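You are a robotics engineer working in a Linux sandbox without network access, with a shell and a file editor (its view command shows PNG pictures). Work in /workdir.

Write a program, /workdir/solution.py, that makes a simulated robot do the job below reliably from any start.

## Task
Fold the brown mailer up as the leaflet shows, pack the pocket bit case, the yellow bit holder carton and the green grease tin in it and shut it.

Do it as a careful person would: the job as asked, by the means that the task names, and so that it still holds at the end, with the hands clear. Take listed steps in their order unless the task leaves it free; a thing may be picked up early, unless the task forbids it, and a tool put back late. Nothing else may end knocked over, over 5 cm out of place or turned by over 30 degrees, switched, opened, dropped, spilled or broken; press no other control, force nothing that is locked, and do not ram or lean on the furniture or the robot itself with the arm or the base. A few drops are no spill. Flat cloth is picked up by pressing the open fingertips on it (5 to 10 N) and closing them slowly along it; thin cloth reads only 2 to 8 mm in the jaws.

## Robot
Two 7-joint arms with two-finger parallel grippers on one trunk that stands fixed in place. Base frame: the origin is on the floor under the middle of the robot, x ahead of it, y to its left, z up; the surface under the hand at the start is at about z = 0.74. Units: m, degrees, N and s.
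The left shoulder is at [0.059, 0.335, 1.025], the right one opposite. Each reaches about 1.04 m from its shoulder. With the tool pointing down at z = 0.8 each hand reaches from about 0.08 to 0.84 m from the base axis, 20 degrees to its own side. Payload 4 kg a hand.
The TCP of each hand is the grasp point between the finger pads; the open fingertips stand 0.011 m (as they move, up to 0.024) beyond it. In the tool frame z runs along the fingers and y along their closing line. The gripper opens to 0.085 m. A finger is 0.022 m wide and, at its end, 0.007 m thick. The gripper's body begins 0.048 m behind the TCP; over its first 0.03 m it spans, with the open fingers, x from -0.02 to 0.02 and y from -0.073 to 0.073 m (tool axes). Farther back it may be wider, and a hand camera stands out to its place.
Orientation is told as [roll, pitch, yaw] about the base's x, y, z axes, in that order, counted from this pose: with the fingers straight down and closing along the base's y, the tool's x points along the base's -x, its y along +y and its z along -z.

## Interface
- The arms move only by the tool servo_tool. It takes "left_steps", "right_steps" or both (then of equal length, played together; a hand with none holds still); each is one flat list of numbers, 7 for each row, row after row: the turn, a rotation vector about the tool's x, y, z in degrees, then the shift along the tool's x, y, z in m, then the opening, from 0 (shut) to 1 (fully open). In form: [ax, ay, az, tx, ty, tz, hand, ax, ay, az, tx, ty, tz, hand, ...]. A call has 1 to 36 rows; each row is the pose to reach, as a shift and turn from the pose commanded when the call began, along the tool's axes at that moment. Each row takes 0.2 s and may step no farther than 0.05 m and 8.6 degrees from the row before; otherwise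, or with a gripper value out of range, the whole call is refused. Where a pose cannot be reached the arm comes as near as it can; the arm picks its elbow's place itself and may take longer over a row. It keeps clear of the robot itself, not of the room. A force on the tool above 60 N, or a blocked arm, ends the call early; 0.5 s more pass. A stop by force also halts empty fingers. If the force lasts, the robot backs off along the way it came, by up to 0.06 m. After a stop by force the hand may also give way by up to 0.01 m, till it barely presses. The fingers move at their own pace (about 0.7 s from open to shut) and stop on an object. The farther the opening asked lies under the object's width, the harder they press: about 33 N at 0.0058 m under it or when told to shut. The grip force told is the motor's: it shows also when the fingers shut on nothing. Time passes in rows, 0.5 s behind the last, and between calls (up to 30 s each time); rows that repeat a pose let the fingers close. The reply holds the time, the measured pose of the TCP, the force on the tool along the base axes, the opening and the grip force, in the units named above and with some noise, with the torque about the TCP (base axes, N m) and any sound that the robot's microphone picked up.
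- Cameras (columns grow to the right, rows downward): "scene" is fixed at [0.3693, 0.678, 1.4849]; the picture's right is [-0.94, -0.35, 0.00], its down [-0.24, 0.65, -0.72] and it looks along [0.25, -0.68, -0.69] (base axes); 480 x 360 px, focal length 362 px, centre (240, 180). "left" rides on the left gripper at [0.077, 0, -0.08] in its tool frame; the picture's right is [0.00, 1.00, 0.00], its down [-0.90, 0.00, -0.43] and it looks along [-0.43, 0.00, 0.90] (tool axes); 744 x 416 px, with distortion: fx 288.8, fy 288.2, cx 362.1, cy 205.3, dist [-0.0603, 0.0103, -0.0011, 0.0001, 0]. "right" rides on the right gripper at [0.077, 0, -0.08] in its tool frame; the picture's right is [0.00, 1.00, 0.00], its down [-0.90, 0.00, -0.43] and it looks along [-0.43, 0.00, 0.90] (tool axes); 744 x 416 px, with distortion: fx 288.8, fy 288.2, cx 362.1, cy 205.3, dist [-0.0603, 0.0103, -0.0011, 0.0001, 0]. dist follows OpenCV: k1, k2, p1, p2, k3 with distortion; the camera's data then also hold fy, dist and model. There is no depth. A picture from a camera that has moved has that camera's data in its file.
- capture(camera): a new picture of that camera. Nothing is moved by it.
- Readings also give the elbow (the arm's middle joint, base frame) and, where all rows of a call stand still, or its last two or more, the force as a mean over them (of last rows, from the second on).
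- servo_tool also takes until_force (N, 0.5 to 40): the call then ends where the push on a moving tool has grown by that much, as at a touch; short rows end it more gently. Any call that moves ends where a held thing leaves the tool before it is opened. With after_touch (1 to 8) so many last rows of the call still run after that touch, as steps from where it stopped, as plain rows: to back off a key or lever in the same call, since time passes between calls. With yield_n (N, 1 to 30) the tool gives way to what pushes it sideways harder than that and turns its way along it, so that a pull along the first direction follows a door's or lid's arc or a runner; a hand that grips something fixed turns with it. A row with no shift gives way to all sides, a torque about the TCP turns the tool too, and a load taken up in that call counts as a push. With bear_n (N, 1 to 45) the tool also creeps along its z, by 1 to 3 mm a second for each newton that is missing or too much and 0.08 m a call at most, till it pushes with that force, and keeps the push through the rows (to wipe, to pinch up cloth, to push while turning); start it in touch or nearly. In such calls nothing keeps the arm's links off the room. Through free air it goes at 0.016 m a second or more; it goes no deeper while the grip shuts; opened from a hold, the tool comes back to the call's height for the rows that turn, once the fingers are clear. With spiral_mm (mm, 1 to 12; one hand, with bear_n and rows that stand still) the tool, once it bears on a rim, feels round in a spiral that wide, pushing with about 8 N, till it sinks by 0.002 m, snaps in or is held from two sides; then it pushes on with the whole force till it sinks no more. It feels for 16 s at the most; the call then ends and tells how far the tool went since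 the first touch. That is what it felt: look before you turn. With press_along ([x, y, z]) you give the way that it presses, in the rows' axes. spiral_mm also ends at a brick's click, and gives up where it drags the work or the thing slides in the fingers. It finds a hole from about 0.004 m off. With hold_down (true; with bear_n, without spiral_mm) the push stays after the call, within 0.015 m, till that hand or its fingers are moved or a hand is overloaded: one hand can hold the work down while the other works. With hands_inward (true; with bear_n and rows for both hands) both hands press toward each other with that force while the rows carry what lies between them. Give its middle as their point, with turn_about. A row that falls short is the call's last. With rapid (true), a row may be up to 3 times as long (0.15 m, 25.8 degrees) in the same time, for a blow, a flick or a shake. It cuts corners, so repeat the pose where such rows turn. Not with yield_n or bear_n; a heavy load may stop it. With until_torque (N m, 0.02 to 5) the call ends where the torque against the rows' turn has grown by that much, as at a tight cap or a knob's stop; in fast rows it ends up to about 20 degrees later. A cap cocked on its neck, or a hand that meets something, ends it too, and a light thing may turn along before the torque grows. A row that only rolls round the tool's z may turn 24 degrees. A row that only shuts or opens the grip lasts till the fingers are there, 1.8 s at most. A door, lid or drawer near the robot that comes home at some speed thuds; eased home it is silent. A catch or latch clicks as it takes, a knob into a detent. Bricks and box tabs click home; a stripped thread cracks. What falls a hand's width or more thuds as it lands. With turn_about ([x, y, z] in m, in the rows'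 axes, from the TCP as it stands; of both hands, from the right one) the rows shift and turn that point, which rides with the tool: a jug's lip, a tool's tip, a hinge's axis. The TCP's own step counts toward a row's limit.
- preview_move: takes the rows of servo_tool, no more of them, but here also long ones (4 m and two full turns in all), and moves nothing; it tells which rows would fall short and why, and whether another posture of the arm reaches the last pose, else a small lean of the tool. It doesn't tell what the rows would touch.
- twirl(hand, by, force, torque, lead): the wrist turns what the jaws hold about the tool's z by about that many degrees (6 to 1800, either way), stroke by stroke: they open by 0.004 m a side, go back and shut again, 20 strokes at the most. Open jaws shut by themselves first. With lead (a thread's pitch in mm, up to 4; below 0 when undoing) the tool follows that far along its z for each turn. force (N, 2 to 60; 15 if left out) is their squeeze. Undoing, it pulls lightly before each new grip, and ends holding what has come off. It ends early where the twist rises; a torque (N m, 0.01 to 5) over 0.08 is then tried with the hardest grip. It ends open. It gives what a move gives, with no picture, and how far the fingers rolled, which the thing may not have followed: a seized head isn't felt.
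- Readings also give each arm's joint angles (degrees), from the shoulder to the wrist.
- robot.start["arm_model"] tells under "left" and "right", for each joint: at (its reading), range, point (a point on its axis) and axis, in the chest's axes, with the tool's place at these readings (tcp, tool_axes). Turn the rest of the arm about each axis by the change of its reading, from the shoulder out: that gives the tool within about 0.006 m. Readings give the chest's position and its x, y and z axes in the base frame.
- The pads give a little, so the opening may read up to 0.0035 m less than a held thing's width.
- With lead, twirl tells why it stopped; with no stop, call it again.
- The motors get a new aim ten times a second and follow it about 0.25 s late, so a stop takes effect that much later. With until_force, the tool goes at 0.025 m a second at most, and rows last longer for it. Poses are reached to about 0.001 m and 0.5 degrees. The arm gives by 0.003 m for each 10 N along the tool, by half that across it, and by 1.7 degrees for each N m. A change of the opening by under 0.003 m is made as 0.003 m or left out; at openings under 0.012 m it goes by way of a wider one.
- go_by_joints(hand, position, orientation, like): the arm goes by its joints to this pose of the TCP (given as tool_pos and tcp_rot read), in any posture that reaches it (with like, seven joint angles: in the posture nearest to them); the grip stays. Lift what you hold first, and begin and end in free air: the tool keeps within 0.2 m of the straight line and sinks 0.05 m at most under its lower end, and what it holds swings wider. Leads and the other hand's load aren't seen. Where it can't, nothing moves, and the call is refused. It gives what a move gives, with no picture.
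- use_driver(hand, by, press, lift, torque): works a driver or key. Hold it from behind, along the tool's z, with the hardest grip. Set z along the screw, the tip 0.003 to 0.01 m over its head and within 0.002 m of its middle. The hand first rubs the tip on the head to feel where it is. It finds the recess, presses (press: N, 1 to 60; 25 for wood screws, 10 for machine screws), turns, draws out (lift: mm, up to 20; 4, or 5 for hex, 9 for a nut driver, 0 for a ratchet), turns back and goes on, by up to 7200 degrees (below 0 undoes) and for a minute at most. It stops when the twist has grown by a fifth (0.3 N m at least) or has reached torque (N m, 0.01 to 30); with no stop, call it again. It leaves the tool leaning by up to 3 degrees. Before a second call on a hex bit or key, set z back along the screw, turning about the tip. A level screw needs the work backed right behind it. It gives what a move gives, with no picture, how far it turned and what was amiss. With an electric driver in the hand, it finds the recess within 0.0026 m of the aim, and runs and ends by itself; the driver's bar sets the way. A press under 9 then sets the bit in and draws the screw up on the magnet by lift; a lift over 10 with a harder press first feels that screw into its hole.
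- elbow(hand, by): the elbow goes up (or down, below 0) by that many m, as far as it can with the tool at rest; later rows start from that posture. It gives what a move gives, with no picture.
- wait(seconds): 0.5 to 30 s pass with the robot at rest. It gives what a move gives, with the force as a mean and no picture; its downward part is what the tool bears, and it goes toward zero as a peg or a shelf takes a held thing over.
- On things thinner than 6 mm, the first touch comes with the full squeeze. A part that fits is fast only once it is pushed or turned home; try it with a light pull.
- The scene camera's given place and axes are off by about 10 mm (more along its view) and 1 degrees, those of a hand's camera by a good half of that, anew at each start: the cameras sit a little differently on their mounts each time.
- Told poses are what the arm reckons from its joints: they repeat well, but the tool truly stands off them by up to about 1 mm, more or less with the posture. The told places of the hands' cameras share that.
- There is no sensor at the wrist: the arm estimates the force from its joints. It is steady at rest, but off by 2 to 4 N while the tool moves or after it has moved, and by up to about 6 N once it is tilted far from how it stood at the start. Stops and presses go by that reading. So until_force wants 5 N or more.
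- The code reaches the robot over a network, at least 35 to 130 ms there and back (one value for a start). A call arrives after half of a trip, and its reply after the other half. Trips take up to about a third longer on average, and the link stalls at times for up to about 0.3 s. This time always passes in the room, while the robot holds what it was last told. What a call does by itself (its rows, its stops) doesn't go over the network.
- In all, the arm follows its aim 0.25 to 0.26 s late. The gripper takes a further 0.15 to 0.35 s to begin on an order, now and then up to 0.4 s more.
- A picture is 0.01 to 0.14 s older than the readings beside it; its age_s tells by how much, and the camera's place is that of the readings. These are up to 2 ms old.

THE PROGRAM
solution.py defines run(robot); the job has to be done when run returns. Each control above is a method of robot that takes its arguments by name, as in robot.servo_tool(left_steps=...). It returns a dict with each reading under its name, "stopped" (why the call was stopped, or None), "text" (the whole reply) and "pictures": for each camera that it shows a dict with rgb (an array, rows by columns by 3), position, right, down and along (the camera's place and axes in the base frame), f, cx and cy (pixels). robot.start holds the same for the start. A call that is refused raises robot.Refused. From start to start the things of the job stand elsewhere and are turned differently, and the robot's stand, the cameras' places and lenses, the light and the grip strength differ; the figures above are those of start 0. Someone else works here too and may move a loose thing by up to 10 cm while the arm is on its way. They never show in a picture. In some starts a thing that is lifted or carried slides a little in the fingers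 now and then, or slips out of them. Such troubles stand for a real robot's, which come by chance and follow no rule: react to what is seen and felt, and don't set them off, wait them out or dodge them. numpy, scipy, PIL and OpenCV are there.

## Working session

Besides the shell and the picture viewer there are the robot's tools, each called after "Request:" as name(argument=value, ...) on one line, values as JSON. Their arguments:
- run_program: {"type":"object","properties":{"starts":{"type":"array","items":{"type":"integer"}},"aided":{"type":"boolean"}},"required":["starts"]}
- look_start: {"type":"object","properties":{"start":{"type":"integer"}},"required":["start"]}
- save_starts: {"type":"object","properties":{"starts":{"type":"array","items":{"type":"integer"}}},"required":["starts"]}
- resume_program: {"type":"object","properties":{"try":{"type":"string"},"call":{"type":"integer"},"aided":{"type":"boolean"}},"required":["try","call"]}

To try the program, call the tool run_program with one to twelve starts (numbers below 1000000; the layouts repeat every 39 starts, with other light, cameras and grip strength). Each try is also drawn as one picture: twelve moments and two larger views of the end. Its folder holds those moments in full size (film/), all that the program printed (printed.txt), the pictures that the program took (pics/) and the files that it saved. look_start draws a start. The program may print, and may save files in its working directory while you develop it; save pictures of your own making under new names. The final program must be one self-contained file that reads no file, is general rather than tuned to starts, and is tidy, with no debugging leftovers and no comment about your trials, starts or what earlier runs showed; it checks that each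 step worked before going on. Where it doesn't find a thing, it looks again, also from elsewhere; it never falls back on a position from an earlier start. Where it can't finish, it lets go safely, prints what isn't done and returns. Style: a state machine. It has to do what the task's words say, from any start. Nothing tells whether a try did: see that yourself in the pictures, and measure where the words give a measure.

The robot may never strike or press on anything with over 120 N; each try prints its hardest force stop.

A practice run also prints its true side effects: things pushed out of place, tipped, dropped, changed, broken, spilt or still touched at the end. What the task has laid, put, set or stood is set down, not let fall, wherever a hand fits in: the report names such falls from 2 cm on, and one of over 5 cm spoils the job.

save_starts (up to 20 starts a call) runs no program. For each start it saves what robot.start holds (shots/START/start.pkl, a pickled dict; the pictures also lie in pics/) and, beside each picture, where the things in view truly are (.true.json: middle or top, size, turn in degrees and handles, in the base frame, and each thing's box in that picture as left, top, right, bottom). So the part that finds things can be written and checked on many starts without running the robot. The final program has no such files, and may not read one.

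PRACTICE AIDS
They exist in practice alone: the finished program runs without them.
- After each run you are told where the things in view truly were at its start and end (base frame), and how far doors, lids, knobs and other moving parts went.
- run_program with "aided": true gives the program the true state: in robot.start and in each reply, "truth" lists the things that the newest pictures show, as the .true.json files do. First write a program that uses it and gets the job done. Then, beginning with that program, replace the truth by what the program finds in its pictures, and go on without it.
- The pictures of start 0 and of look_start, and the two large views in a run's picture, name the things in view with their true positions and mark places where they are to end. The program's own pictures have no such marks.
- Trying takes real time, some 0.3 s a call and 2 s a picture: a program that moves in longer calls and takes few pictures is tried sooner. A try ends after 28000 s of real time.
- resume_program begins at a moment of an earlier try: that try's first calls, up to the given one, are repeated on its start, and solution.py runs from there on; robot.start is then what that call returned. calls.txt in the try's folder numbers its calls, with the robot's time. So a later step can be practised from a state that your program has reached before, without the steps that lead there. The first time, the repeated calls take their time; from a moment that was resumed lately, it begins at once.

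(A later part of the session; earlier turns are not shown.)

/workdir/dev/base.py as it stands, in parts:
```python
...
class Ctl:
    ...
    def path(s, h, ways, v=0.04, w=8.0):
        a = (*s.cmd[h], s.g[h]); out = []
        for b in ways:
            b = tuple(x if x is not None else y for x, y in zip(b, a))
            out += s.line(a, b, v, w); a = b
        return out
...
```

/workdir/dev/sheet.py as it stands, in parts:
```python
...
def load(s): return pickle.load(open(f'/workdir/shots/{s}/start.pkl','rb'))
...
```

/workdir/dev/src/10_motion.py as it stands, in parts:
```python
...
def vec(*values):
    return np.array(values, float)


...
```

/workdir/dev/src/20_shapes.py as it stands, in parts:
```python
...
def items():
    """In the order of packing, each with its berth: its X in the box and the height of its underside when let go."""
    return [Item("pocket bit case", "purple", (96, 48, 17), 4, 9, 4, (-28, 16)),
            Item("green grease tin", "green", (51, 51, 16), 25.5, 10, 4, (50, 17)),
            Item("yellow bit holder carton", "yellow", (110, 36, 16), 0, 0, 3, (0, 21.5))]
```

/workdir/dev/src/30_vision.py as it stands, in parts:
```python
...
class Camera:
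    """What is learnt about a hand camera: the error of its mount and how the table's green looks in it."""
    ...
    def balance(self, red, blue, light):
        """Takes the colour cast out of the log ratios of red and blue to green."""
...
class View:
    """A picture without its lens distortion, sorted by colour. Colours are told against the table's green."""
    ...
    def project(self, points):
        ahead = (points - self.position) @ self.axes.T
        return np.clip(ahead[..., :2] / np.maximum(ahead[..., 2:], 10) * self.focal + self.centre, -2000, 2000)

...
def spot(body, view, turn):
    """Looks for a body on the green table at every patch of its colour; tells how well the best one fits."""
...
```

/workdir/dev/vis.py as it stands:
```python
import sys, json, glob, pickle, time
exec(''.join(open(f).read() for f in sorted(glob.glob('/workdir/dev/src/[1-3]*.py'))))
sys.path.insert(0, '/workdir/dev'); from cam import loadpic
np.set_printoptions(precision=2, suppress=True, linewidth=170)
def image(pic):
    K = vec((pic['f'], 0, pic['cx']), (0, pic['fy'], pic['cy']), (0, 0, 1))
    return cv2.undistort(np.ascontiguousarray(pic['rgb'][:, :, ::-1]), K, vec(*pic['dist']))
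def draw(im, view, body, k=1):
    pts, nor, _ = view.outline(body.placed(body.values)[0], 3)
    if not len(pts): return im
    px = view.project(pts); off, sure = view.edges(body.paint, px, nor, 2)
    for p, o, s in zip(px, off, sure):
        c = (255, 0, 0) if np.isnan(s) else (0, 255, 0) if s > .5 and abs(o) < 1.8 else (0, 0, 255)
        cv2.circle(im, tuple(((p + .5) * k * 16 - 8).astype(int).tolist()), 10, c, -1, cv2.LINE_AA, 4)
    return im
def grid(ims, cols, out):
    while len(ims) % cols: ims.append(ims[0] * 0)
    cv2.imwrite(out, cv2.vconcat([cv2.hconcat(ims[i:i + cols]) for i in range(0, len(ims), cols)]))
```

```bash
cd /workdir; grep "yellow" runs/054_start25/log.txt | head -14 | cut -c1-150; python3 dev/calls.py 54_25 234 242 j| cut -c1-150; grep -A8 TROUBLE runs/054_start4/log.txt | cut -c1-150; grep yellow runs/054_start37/log.txt | head -2; python3 dev/calls.py 54_4 215 219
```

```text
#9 n16 find yellow at [ 545. -322.    8.] tilt 0 err [ 2.2 -2.3  0. ] 0.2 pitch 0.0 
#61 n235 find yellow at [ 545. -322.    8.] tilt 0 err [ 4.3 -0.9  0. ] 0.4 pitch 0.0 
#62 n236 find yellow at [ 545. -322.    8.] tilt 0 err [0.  0.5 0. ] 0.7 pitch -0.0 
#64 n238 find yellow at [ 545. -322.    8.] tilt 0 err [ 4.2 -1.1  0. ] 0.5 pitch -0.0 
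#65 n239 find yellow at [ 545. -322.    8.] tilt 0 err [-0.3  0.4  0. ] 0.7 pitch -0.0 
#67 n241 find yellow at [ 545. -322.    8.] tilt 0 err [ 4.1 -0.9  0. ] 0.4 pitch -0.0 
#68 n242 find yellow at [ 545. -322.    8.] tilt 0 err [-0.3  0.4  0. ] 0.6 pitch -0.0 
#70 n244 find yellow at [ 545. -322.    8.] tilt 0 err [ 4.4 -0.7  0. ] 0.5 pitch -0.0 
#72 n246 find yellow at [ 545. -322.    8.] tilt 0 err [ 4.  -0.8  0. ] 0.5 pitch -0.0 
#73 n247 find yellow at [ 545. -322.    8.] tilt 0 err [-0.3  0.6  0. ] 0.7 pitch -0.0 
#75 n249 find yellow at [ 545. -322.    8.] tilt 0 err [ 4.  -0.9  0. ] 0.5 pitch -0.0 
!! TROUBLE n 249 the yellow bit holder carton does not lie still ['pack:1066', 'pick:777']
#77 n263 find yellow at [ 545. -322.    8.] tilt 0 err [ 4.  -0.9  0. ] 0.5 pitch -0.0 
#79 n265 find yellow at [ 545. -322.    8.] tilt 0 err [ 3.6 -1.2  0. ] 0.6 pitch -0.0 
234 t516 pick:773 r[329 28 78] g85.0 F[0 0 1] q[-4 39 -11 96 15 46 -8] e1.35 m 496 0 -86 t0 
235 t521 overv:656 r[331 0 251] g40.6 F[2 0 1] q[-36 34 -61 84 30 80 143] e1.38 m 496 0 -86 t0 
236 t526 pick:773 r[327 30 78] g83.1 F[2 0 1] q[-3 39 -10 96 14 47 -6] e1.35 m 496 0 -86 t0 
237 t527 pick:773 r[325 25 32] g83.1 F[3 -1 0] q[-2 43 -8 98 15 40 -8] e1.33 m 496 0 -86 t0 
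238 t532 overv:656 r[331 0 250] g40.2 F[1 -1 1] q[-36 34 -62 84 30 80 143] e1.38 m 496 0 -86 t0 
239 t537 pick:773 r[327 29 77] g82.7 F[1 1 0] q[-3 39 -10 96 14 47 -6] e1.35 m 496 0 -86 t0 
240 t538 pick:773 r[325 24 32] g82.7 F[1 0 1] q[-2 43 -8 98 16 40 -8] e1.33 m 496 0 -86 t0 
241 t543 overv:656 r[331 0 251] g40.6 F[1 -1 1] q[-36 35 -63 84 32 80 142] e1.37 m 496 0 -86 t0 
242 t548 pick:773 r[327 30 77] g82.7 F[0 0 0] q[-4 39 -12 96 16 47 -8] e1.35 m 496 0 -86 t0 
!! TROUBLE n 218 stopped in row 10 (left hand): the held thing left the tool; the commanded pose is now the measured one ['pack:1075', 'carry:790', 'g
== pack n 228 t 507.2 edge 400.0
#50 n231 find purple at [472. 311.   8.] tilt 0 err [ 0.9 -0.6  0.5] 0.3 pitch -0.0 
#51 n232 find purple at [472. 311.   8.] tilt 0 err [0.9 0.9 0.5] 0.3 pitch -0.0 
#52 n233 find purple at [472. 311.   8.] tilt 0 err [0.7 0.2 0.5] 0.3 pitch -0.0 
#53 n237 measure True purple at [472. 311.  34.] tilt 0 err [ 0.5 -0.4 -1. ] -0.4 pitch -1.6 
#54 n238 pack r  at 504 9 -89 err 0.3 -0.7 -0.3 |
#55 n239 measure True purple at [481. 207.  86.] tilt 0 err [ 0.6  0.2 -2. ] 0.3 pitch -1.3 
#56 n240 measure True purple at [486.  35.  87.] tilt 0 err [-0.1 -0.  -2. ] 0.4 pitch -1.6 
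#9 n16 find yellow at [ 910. -333.    8.] tilt 0 err [2.1 0.7 0. ] -0.1 pitch 0.0 
!! TROUBLE n 29 the yellow bit holder carton lies out of reach ['make_room:886', 'grasp:755']
215 t485 pick:780 l[-347 -35 9] g48.4 F[0 0 0] m 504 9 -89 t0 
216 t486 carry:790 l[-347 -36 34] g48.4 F[-1 0 -2] m 504 9 -89 t0 
217 t488 inspe:649 r[216 -48 185] g40.4 F[1 -2 1] m 504 9 -89 t0 
218 t490 carry:790 l[-236 -18 47] g44.0 F[0 0 0] m 504 9 -89 t0  !stopped in row 10 (left hand): the held thing left the tool; the comma
219 t492 let_g:820 l[-236 -18 49] g57.6 F[0 -1 0] m 504 9 -89 t0 
```

View /workdir/runs/054_start37/film.png

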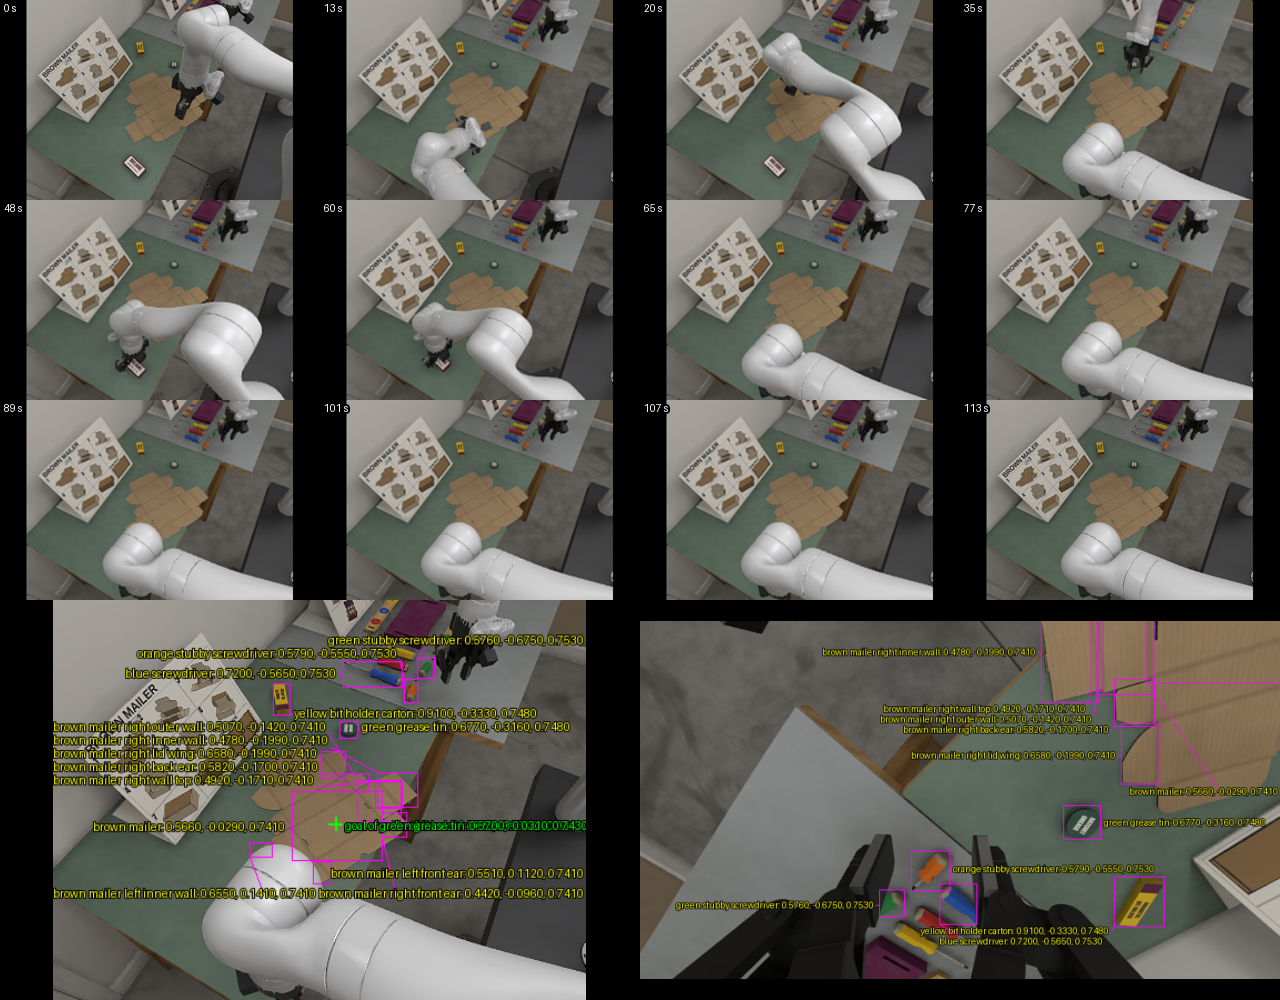

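```bash
cd /workdir && cat > /tmp/d2.py <<'E'
exec(open('/workdir/dev/vis.py').read())
L=json.load(open('/workdir/dev/layouts.json'))
print(type(L), (L[0] if isinstance(L,list) else list(L.items())[0]))
E
python3 /tmp/d2.py | cut -c1-900; python3 dev/show.py 54_25 60 63
```

```text
<class 'dict'> ('0', {'edge': 0.45, 'm': [0.589, 0.017, -85.0], 'items': {'pocket bit case': [0.532, 0.337, -11.0], 'yellow bit holder carton': [0.712, -0.355, 133.0], 'green grease tin': [0.851, -0.303, -95.0]}})
```

View /tmp/m.png

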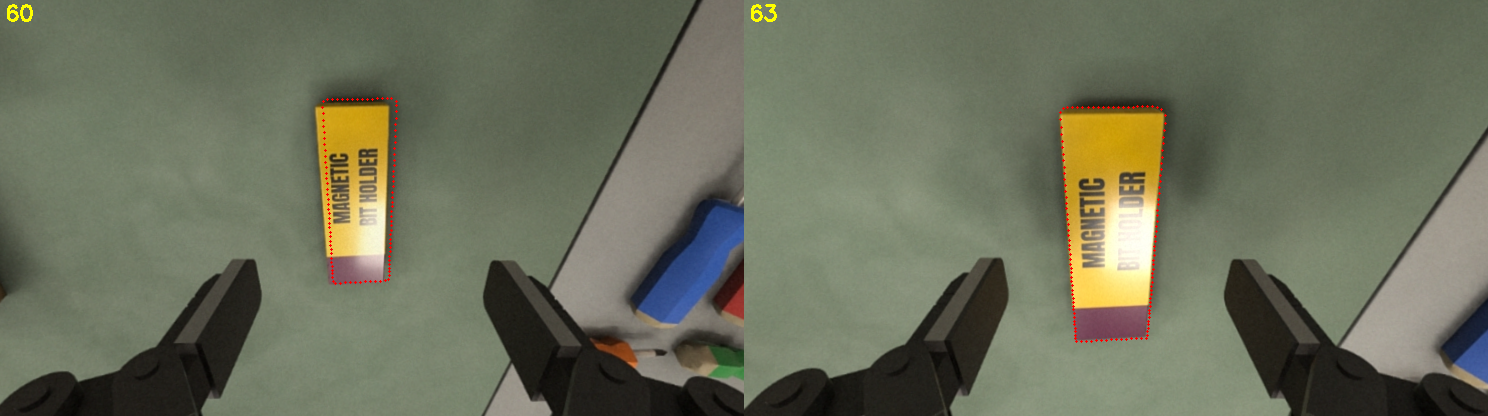

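```bash
cd /workdir && cat > /tmp/d1.py <<'E'
exec(open('/workdir/dev/vis.py').read())
L=pickle.load(open('/workdir/runs/054_start25/log.pkl','rb'))['looks']
out=[]
for i in (60,63):
    l=L[i]; cam=Camera(); cam.mount[:]=l['mount']; cam.green=l['green']
    pic=dict(l['pic'],rgb=cv2.imdecode(l['png'],1)[:,:,::-1]); v=View(pic,cam)
    it=items()[2]; it.values[:]=l['items'][2]
    print(spot(it,v,90), l['green'], v.table.mean())
    logs=np.log(cv2.GaussianBlur(image(pic)[:,:,::-1].astype(np.float32),(0,0),.8)+4)
    r,b=cam.balance(logs[...,0]-logs[...,1],logs[...,2]-logs[...,1],np.exp(logs[...,1]))
    for y in range(115,335,20): print(y,[(round(float(r[y,x]),2),round(float(b[y,x]),2),int(np.exp(logs[y,x,1]))) for x in (250,335,355,380)])
    out.append(np.hstack([v.paints['yellow'],v.marks['yellow'],v.table]))
cv2.imwrite('/tmp/m.png',cv2.resize((np.vstack(out)*255).astype(np.uint8),None,fx=.6,fy=.6))
E
python3 /tmp/d1.py
```

```text
0.42613636363636365 (np.float32(-0.0885067), np.float32(-0.192873)) 0.6793399
115 [(-0.14, -0.13, 120), (0.18, -1.81, 165), (0.19, -2.12, 163), (0.18, -1.87, 159)]
135 [(-0.15, -0.14, 127), (0.19, -1.76, 161), (0.18, -1.73, 161), (0.19, -1.65, 157)]
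155 [(-0.15, -0.15, 131), (0.19, -1.46, 72), (0.18, -1.3, 160), (0.17, -1.12, 165)]
175 [(-0.14, -0.13, 131), (0.14, -0.84, 157), (0.16, -0.97, 173), (0.14, -0.8, 185)]
195 [(-0.13, -0.13, 132), (0.13, -0.48, 88), (0.12, -0.7, 196), (0.07, -0.45, 217)]
215 [(-0.15, -0.14, 129), (0.07, -0.35, 101), (0.07, -0.48, 218), (-0.05, -0.12, 247)]
235 [(-0.13, -0.12, 132), (0.11, -0.81, 203), (0.05, -0.41, 224), (-0.06, -0.07, 249)]
255 [(-0.13, -0.12, 134), (0.13, -0.59, 189), (0.08, -0.23, 190), (0.01, -0.02, 221)]
275 [(0.01, -0.12, 37), (0.29, 0.16, 91), (0.23, 0.12, 106), (0.12, 0.06, 143)]
295 [(0.02, -0.09, 39), (-0.14, -0.14, 135), (-0.14, -0.14, 131), (-0.13, -0.14, 136)]
315 [(-0.01, -0.12, 39), (-0.14, -0.13, 139), (-0.13, -0.12, 138), (-0.15, -0.14, 138)]
0.3537117903930131 (np.float32(-0.0885067), np.float32(-0.192873)) 0.7490618
115 [(-0.14, -0.15, 120), (0.18, -1.49, 156), (0.17, -1.66, 157), (0.18, -1.58, 160)]
135 [(-0.14, -0.13, 119), (0.18, -1.65, 158), (0.19, -2.26, 161), (0.18, -2.44, 162)]
155 [(-0.14, -0.14, 127), (0.18, -1.57, 160), (0.19, -1.91, 160), (0.19, -2.14, 157)]
175 [(-0.14, -0.12, 128), (0.19, -1.56, 154), (0.17, -1.21, 161), (0.06, -0.2, 64)]
195 [(-0.14, -0.14, 123), (0.16, -0.89, 110), (0.09, -0.36, 112), (0.06, -0.19, 167)]
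215 [(-0.14, -0.14, 128), (0.13, -0.71, 146), (0.03, -0.15, 126), (-0.02, -0.03, 234)]
235 [(-0.14, -0.14, 139), (0.13, -0.67, 181), (0.03, -0.14, 183), (-0.05, -0.03, 254)]
255 [(-0.12, -0.11, 139), (0.13, -0.71, 206), (0.02, -0.14, 176), (-0.06, -0.05, 258)]
275 [(0.05, -0.27, 44), (0.11, -0.81, 216), (0.06, -0.62, 229), (-0.04, -0.37, 251)]
295 [(0.06, -0.26, 46), (0.11, -0.83, 217), (0.1, -0.84, 219), (0.06, -0.66, 229)]
315 [(0.07, -0.24, 47), (0.33, 0.18, 88), (0.39, 0.23, 80), (0.34, 0.18, 87)]
```

View /tmp/m.png

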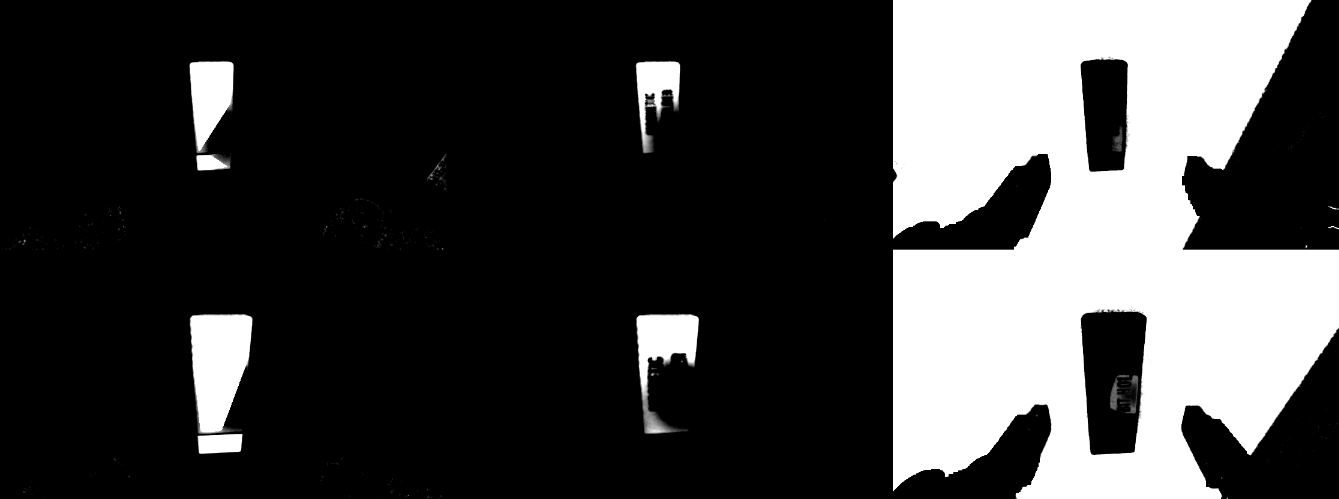

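```bash
cd /workdir && cat > dev/t2.py <<'E'
# item regression over logged close looks:  t2.py [first run]
exec(open('/workdir/dev/vis.py').read())
import os
bad=[]; stats={}
for run in sorted(glob.glob('/workdir/runs/0[5-9]*')+glob.glob('/workdir/runs/1*')):
    if int(os.path.basename(run)[:3])<int(sys.argv[1]) or not os.path.exists(run+'/log.pkl'): continue
    L=pickle.load(open(run+'/log.pkl','rb'))['looks']; last=None
    for i,l in enumerate(L):
        if l['by'] not in('pick','overviews') or not l['known']: continue
        cam=Camera(); cam.mount[:]=l['mount']; cam.green=l['green']
        pic=dict(l['pic'],rgb=cv2.imdecode(l['png'],1)[:,:,::-1]); v=None
        for it in items():
            t=l['known'].get(it.name)
            if not t or it.name not in l['fresh'] or t['centre'][2]>.749: continue
            c=1000*vec(*t['centre']); key=(it.name,tuple((c/3).round()),tuple((100*vec(*pic['position'])).round()))
            if np.linalg.norm(c-1000*vec(*pic['position']))>270 or key==last: continue
            v=v or View(pic,cam); px=v.project(c)
            if abs(px[0]-372)>150 or not 70<px[1]<300: continue
            last=key; it.values[:2]=c[:2]+30; f=spot(it,v,0 if it.round else 90); e=it.values[:2]-c[:2]
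            stats.setdefault(it.paint,[]).append((f,np.linalg.norm(e)))
            if f<.65 or np.linalg.norm(e)>3.5:
                print(os.path.basename(run),i,it.paint,round(f,2),e.round(1))
                if len(bad)<8: im=image(pic); draw(im,v,it); bad.append(np.hstack([im[:,200:540],cv2.cvtColor((255*v.paints[it.paint]).astype(np.uint8),8)[:,200:540]])[40:380])
for k,s in stats.items(): s=np.array(s); print(k,len(s),'fit min/5%/50%',np.percentile(s[:,0],[0,5,50]),'err 50/95/100',np.percentile(s[:,1],[50,95,100]))
if bad: grid(bad,2,'/tmp/m.png')
E
time python3 dev/t2.py 50 | tail -40
```

```text
051_start15 52 green 0.94 [3.3 2.3]
051_start27 13 yellow 0.83 [ 1.1 -3.9]
051_start27 49 purple 0.57 [ 8.2 -1.5]
051_start27 63 yellow 0.85 [ 1.1 -4.9]
052_start10 11 green 0.56 [-0.4  1. ]
052_start4 23 yellow 0.62 [ 0.8 -4.1]
054_start21 57 yellow 0.59 [-1.3 -1. ]
054_start25 63 yellow 0.61 [-0.6  0.1]
054_start25 85 yellow 0.64 [-0.5  0. ]
054_start25 88 yellow 0.63 [-0.5  0.2]
054_start4 67 yellow 0.64 [-1.5 -2.6]
purple 37 fit min/5%/50% [0.57 0.94 0.96] err 50/95/100 [0.8  2.12 8.37]
green 35 fit min/5%/50% [0.56 0.71 0.95] err 50/95/100 [1.1  2.2  4.02]
yellow 63 fit min/5%/50% [0.59 0.63 0.71] err 50/95/100 [0.68 3.35 5.05]
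real	0m26.194s
user	0m26.884s
sys	0m1.606s
```

View /tmp/m.png

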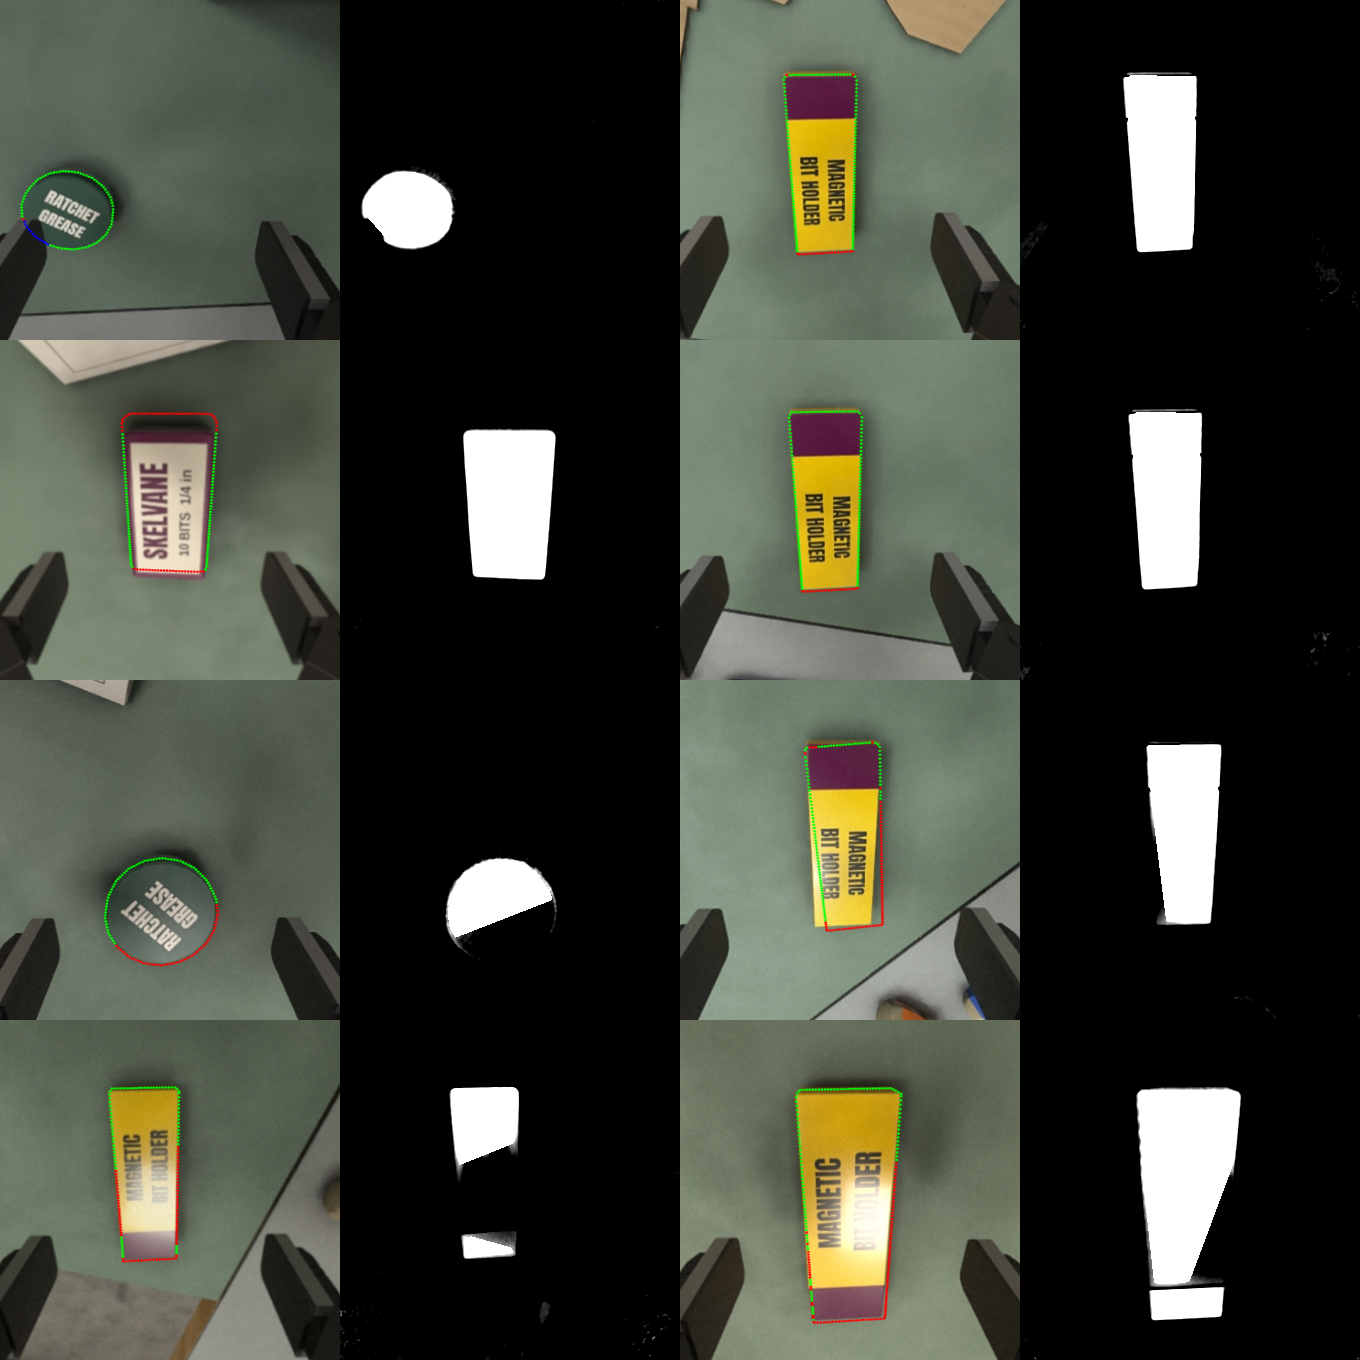

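```bash
cd /workdir && cat > /tmp/d3.py <<'E'
exec(open('/workdir/dev/vis.py').read())
def chans(l):
    cam=Camera(); cam.mount[:]=l['mount']; cam.green=l['green']
    pic=dict(l['pic'],rgb=cv2.imdecode(l['png'],1)[:,:,::-1]); v=View(pic,cam)
    logs=np.log(cv2.GaussianBlur(image(pic)[:,:,::-1].astype(np.float32),(0,0),.8)+4); li=np.exp(logs[...,1])
    r,b=cam.balance(logs[...,0]-logs[...,1],logs[...,2]-logs[...,1],li); return v,r,b,li
def pc(a): return np.percentile(a,[1,10,50,90,99]).round(2)
for run in sorted(glob.glob('/workdir/runs/05[2-4]*')):
    L=pickle.load(open(run+'/log.pkl','rb'))['looks']
    for i in (2,7):
        l=L[i]; v,r,b,li=chans(l); m=cv2.erode((v.paints['card']>.9).astype(np.uint8),np.ones((9,9)))>0; t=cv2.erode((v.table>.9).astype(np.uint8),np.ones((9,9)))>0
        tl=np.median(li[t]); br=m&(li>1.15*tl)
        print(run[-11:],i,'tl',int(tl),'card red',pc(r[br])[:3] if br.sum()>50 else '','li',pc(li[m]/tl)[2:],'table r-b',pc((r-b)[t])[[0,1,3,4]],'li',pc(li[t]/tl)[3:])
L=pickle.load(open('/workdir/runs/052_start10/log.pkl','rb'))['looks']; v,r,b,li=chans(L[11])
for y in range(222,335,8): print(y,[(round(float(r[y,x]),2),round(float(b[y,x]),2),int(li[y,x])) for x in (300,315,385,405)])
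L=pickle.load(open('/workdir/runs/054_start21/log.pkl','rb'))['looks']; v,r,b,li=chans(L[57])
for y in range(170,290,10): print(y,[(round(float(r[y,x]),2),round(float(b[y,x]),2),int(li[y,x])) for x in (300,325,345,373)])
L=pickle.load(open('/workdir/runs/051_start27/log.pkl','rb'))['looks']; print(L[49]['known']['pocket bit case'],L[49]['pic']['age_s'],L[49]['mount'])
E
python3 /tmp/d3.py; grep purple runs/051_start27/log.txt
```

```text
/052_start0 2 tl 134 card red [0.14 0.15 0.16] li [1.05 1.13 1.17] table r-b [-0.02 -0.01  0.01  0.02] li [1.1  1.14]
/052_start0 7 tl 128 card red [0.15 0.15 0.16] li [1.12 1.19 1.23] table r-b [-0.02 -0.01  0.01  0.02] li [1.11 1.16]
052_start10 2 tl 134 card red [0.15 0.15 0.16] li [1.12 1.17 1.21] table r-b [-0.02 -0.01  0.01  0.02] li [1.07 1.1 ]
052_start10 7 tl 122 card red [0.15 0.16 0.16] li [1.14 1.23 1.27] table r-b [-0.02 -0.01  0.01  0.02] li [1.09 1.15]
052_start11 2 tl 109 card red [0.15 0.15 0.16] li [1.04 1.15 1.2 ] table r-b [-0.03 -0.02  0.02  0.03] li [1.1  1.14]
052_start11 7 tl 126 card red [0.14 0.15 0.16] li [1.07 1.12 1.15] table r-b [-0.02 -0.01  0.01  0.03] li [1.09 1.12]
052_start13 2 tl 117 card red [0.16 0.16 0.17] li [1.12 1.18 1.21] table r-b [-0.02 -0.01  0.01  0.02] li [1.12 1.15]
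052_start13 7 tl 113 card red [0.15 0.16 0.17] li [1.16 1.25 1.28] table r-b [-0.02 -0.01  0.01  0.02] li [1.1  1.16]
052_start17 2 tl 130 card red [0.15 0.16 0.16] li [1.07 1.14 1.17] table r-b [-0.02 -0.01  0.01  0.02] li [1.08 1.11]
052_start17 7 tl 125 card red [0.15 0.16 0.16] li [1.15 1.23 1.27] table r-b [-0.02 -0.01  0.01  0.02] li [1.13 1.2 ]
/052_start4 2 tl 148 card red [0.14 0.15 0.16] li [1.06 1.12 1.16] table r-b [-0.02 -0.01  0.01  0.02] li [1.04 1.07]
/052_start4 7 tl 134 card red [0.15 0.15 0.16] li [1.16 1.23 1.27] table r-b [-0.02 -0.01  0.01  0.02] li [1.09 1.14]
053_start31 2 tl 132 card red [0.15 0.15 0.16] li [1.05 1.13 1.17] table r-b [-0.02 -0.01  0.01  0.02] li [1.08 1.11]
053_start31 7 tl 108 card red [0.15 0.16 0.17] li [1.07 1.15 1.19] table r-b [-0.02 -0.01  0.01  0.02] li [1.08 1.12]
/053_start4 2 tl 148 card red [0.14 0.15 0.16] li [1.06 1.12 1.16] table r-b [-0.02 -0.01  0.01  0.02] li [1.04 1.07]
/053_start4 7 tl 134 card red [0.15 0.15 0.16] li [1.16 1.23 1.27] table r-b [-0.02 -0.01  0.01  0.02] li [1.09 1.14]
054_start21 2 tl 124 card red [0.14 0.15 0.16] li [1.03 1.11 1.15] table r-b [-0.02 -0.01  0.01  0.03] li [1.11 1.16]
054_start21 7 tl 109 card red [0.15 0.15 0.16] li [1.08 1.12 1.14] table r-b [-0.02 -0.01  0.01  0.03] li [1.07 1.1 ]
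054_start25 2 tl 117 card red [0.15 0.15 0.16] li [1.09 1.2  1.25] table r-b [-0.02 -0.01  0.01  0.02] li [1.06 1.15]
054_start25 7 tl 115 card red [0.14 0.15 0.16] li [1.13 1.19 1.22] table r-b [-0.02 -0.01  0.01  0.02] li [1.09 1.12]
054_start37 2 tl 103 card red [0.17 0.17 0.18] li [1.03 1.16 1.21] table r-b [-0.02 -0.01  0.01  0.02] li [1.08 1.11]
054_start37 7 tl 99 card red [0.17 0.18 0.18] li [1.14 1.2  1.22] table r-b [-0.02 -0.01  0.01  0.02] li [1.09 1.16]
/054_start4 2 tl 148 card red [0.14 0.15 0.16] li [1.06 1.12 1.16] table r-b [-0.02 -0.01  0.01  0.02] li [1.04 1.07]
/054_start4 7 tl 134 card red [0.15 0.15 0.16] li [1.16 1.23 1.27] table r-b [-0.02 -0.01  0.01  0.02] li [1.09 1.14]
222 [(-0.13, -0.13, 90), (-0.13, -0.13, 79), (-0.21, -0.2, 47), (-0.14, -0.14, 72)]
230 [(-0.12, -0.12, 81), (-0.1, -0.13, 61), (-0.23, -0.11, 85), (-0.12, -0.14, 59)]
238 [(-0.13, -0.14, 68), (-0.15, -0.14, 46), (-0.22, -0.11, 89), (-0.16, -0.15, 58)]
246 [(-0.13, -0.15, 68), (-0.28, -0.17, 52), (-0.2, -0.08, 91), (-0.22, -0.12, 87)]
254 [(-0.12, -0.12, 72), (-0.3, -0.15, 60), (-0.18, -0.1, 94), (-0.18, -0.1, 91)]
262 [(-0.12, -0.1, 83), (-0.27, -0.14, 64), (-0.13, -0.08, 98), (-0.18, -0.09, 95)]
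270 [(-0.13, -0.11, 92), (-0.27, -0.14, 69), (-0.01, -0.08, 163), (-0.15, -0.07, 101)]
278 [(-0.14, -0.11, 100), (-0.23, -0.13, 76), (-0.01, -0.07, 155), (-0.14, -0.08, 109)]
286 [(-0.13, -0.11, 107), (-0.21, -0.11, 85), (-0.0, -0.05, 205), (-0.15, -0.07, 116)]
294 [(-0.14, -0.12, 112), (-0.2, -0.1, 93), (-0.11, -0.06, 124), (-0.14, -0.07, 119)]
302 [(-0.14, -0.13, 119), (-0.22, -0.13, 93), (-0.12, -0.06, 127), (-0.16, -0.11, 103)]
310 [(-0.14, -0.13, 121), (-0.13, -0.12, 110), (-0.12, -0.06, 131), (-0.13, -0.11, 108)]
318 [(-0.14, -0.14, 122), (-0.13, -0.13, 118), (-0.14, -0.11, 110), (-0.14, -0.12, 111)]
326 [(-0.16, -0.15, 121), (-0.15, -0.14, 123), (-0.13, -0.12, 112), (-0.14, -0.14, 115)]
334 [(-0.14, -0.13, 123), (-0.14, -0.13, 122), (-0.14, -0.13, 117), (-0.14, -0.13, 118)]
170 [(-0.13, -0.14, 108), (0.14, -0.56, 83), (0.17, -0.81, 164), (0.15, -0.68, 168)]
180 [(-0.15, -0.15, 109), (0.1, -0.39, 100), (0.13, -0.49, 179), (0.13, -0.47, 180)]
190 [(-0.15, -0.14, 109), (0.09, -0.37, 133), (0.06, -0.24, 209), (0.08, -0.29, 202)]
200 [(-0.14, -0.15, 110), (0.11, -0.38, 179), (0.04, -0.18, 220), (0.04, -0.18, 225)]
210 [(-0.14, -0.14, 110), (0.1, -0.34, 188), (0.02, -0.16, 228), (0.02, -0.15, 232)]
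220 [(-0.14, -0.13, 114), (0.08, -0.34, 204), (0.02, -0.15, 233), (0.01, -0.13, 236)]
230 [(-0.14, -0.12, 122), (0.06, -0.32, 220), (0.01, -0.16, 237), (0.0, -0.15, 237)]
240 [(-0.12, -0.12, 124), (0.06, -0.31, 222), (0.02, -0.17, 235), (0.01, -0.17, 236)]
250 [(-0.14, -0.13, 126), (0.1, -0.39, 205), (0.05, -0.19, 217), (0.04, -0.09, 208)]
260 [(-0.14, -0.14, 123), (0.19, 0.09, 105), (0.12, 0.05, 133), (0.07, 0.03, 154)]
270 [(-0.13, -0.13, 127), (0.25, 0.12, 91), (0.19, 0.09, 111), (0.14, 0.06, 118)]
280 [(-0.13, -0.13, 129), (-0.05, -0.08, 118), (-0.09, -0.1, 118), (-0.13, -0.13, 116)]
{'name': 'pocket bit case', 'centre': [0.63, 0.234, 0.748], 'size': [0.096, 0.048, 0.017], 'yaw': -8.0, 'tilt': 0, 'foot_top_z': [0.74, 0.757]} 0.133 [ -1.48   2.06 -10.16  -0.04  -0.05  -0.35]
#9 n16 find purple at [579. 225.   8.] tilt 0 err [-2.9 -1.5  0.5] 0.2 pitch -0.0 
#10 n19 find purple at [579. 225.   8.] tilt 0 err [-2.9  0.5  0.5] 0.1 pitch -0.0 
#11 n23 measure True purple at [579. 225.  36.] tilt 0 err [ 0.1  0.3 -2.1] 0.0 pitch -1.3 
#12 n24 measure True purple at [630. 233.  35.] tilt 0 err [-0.4 -0.5 -1.5] 0.1 pitch -1.1 
#49 n227 find purple at [630. 234.   8.] tilt 0 err [-1.6 -0.1  0.5] -0.1 pitch -0.0 
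#50 n231 measure True purple at [630. 234.  34.] tilt 0 err [ 1.2 -0.8 -0.8] 0.3 pitch -2.0 
#52 n233 measure True purple at [442. 198.  86.] tilt 0 err [ 0.5 -0.6 -1.4] 0.5 pitch -1.8 
#53 n234 measure True purple at [484.  29.  86.] tilt 0 err [ 0.1 -1.2 -1.1] 1.1 pitch -2.3 
#54 n238 measure True purple at [493.  30.  11.] tilt 0 err [-0.1  0.2 -1.3] 0.6 pitch -0.0 
```

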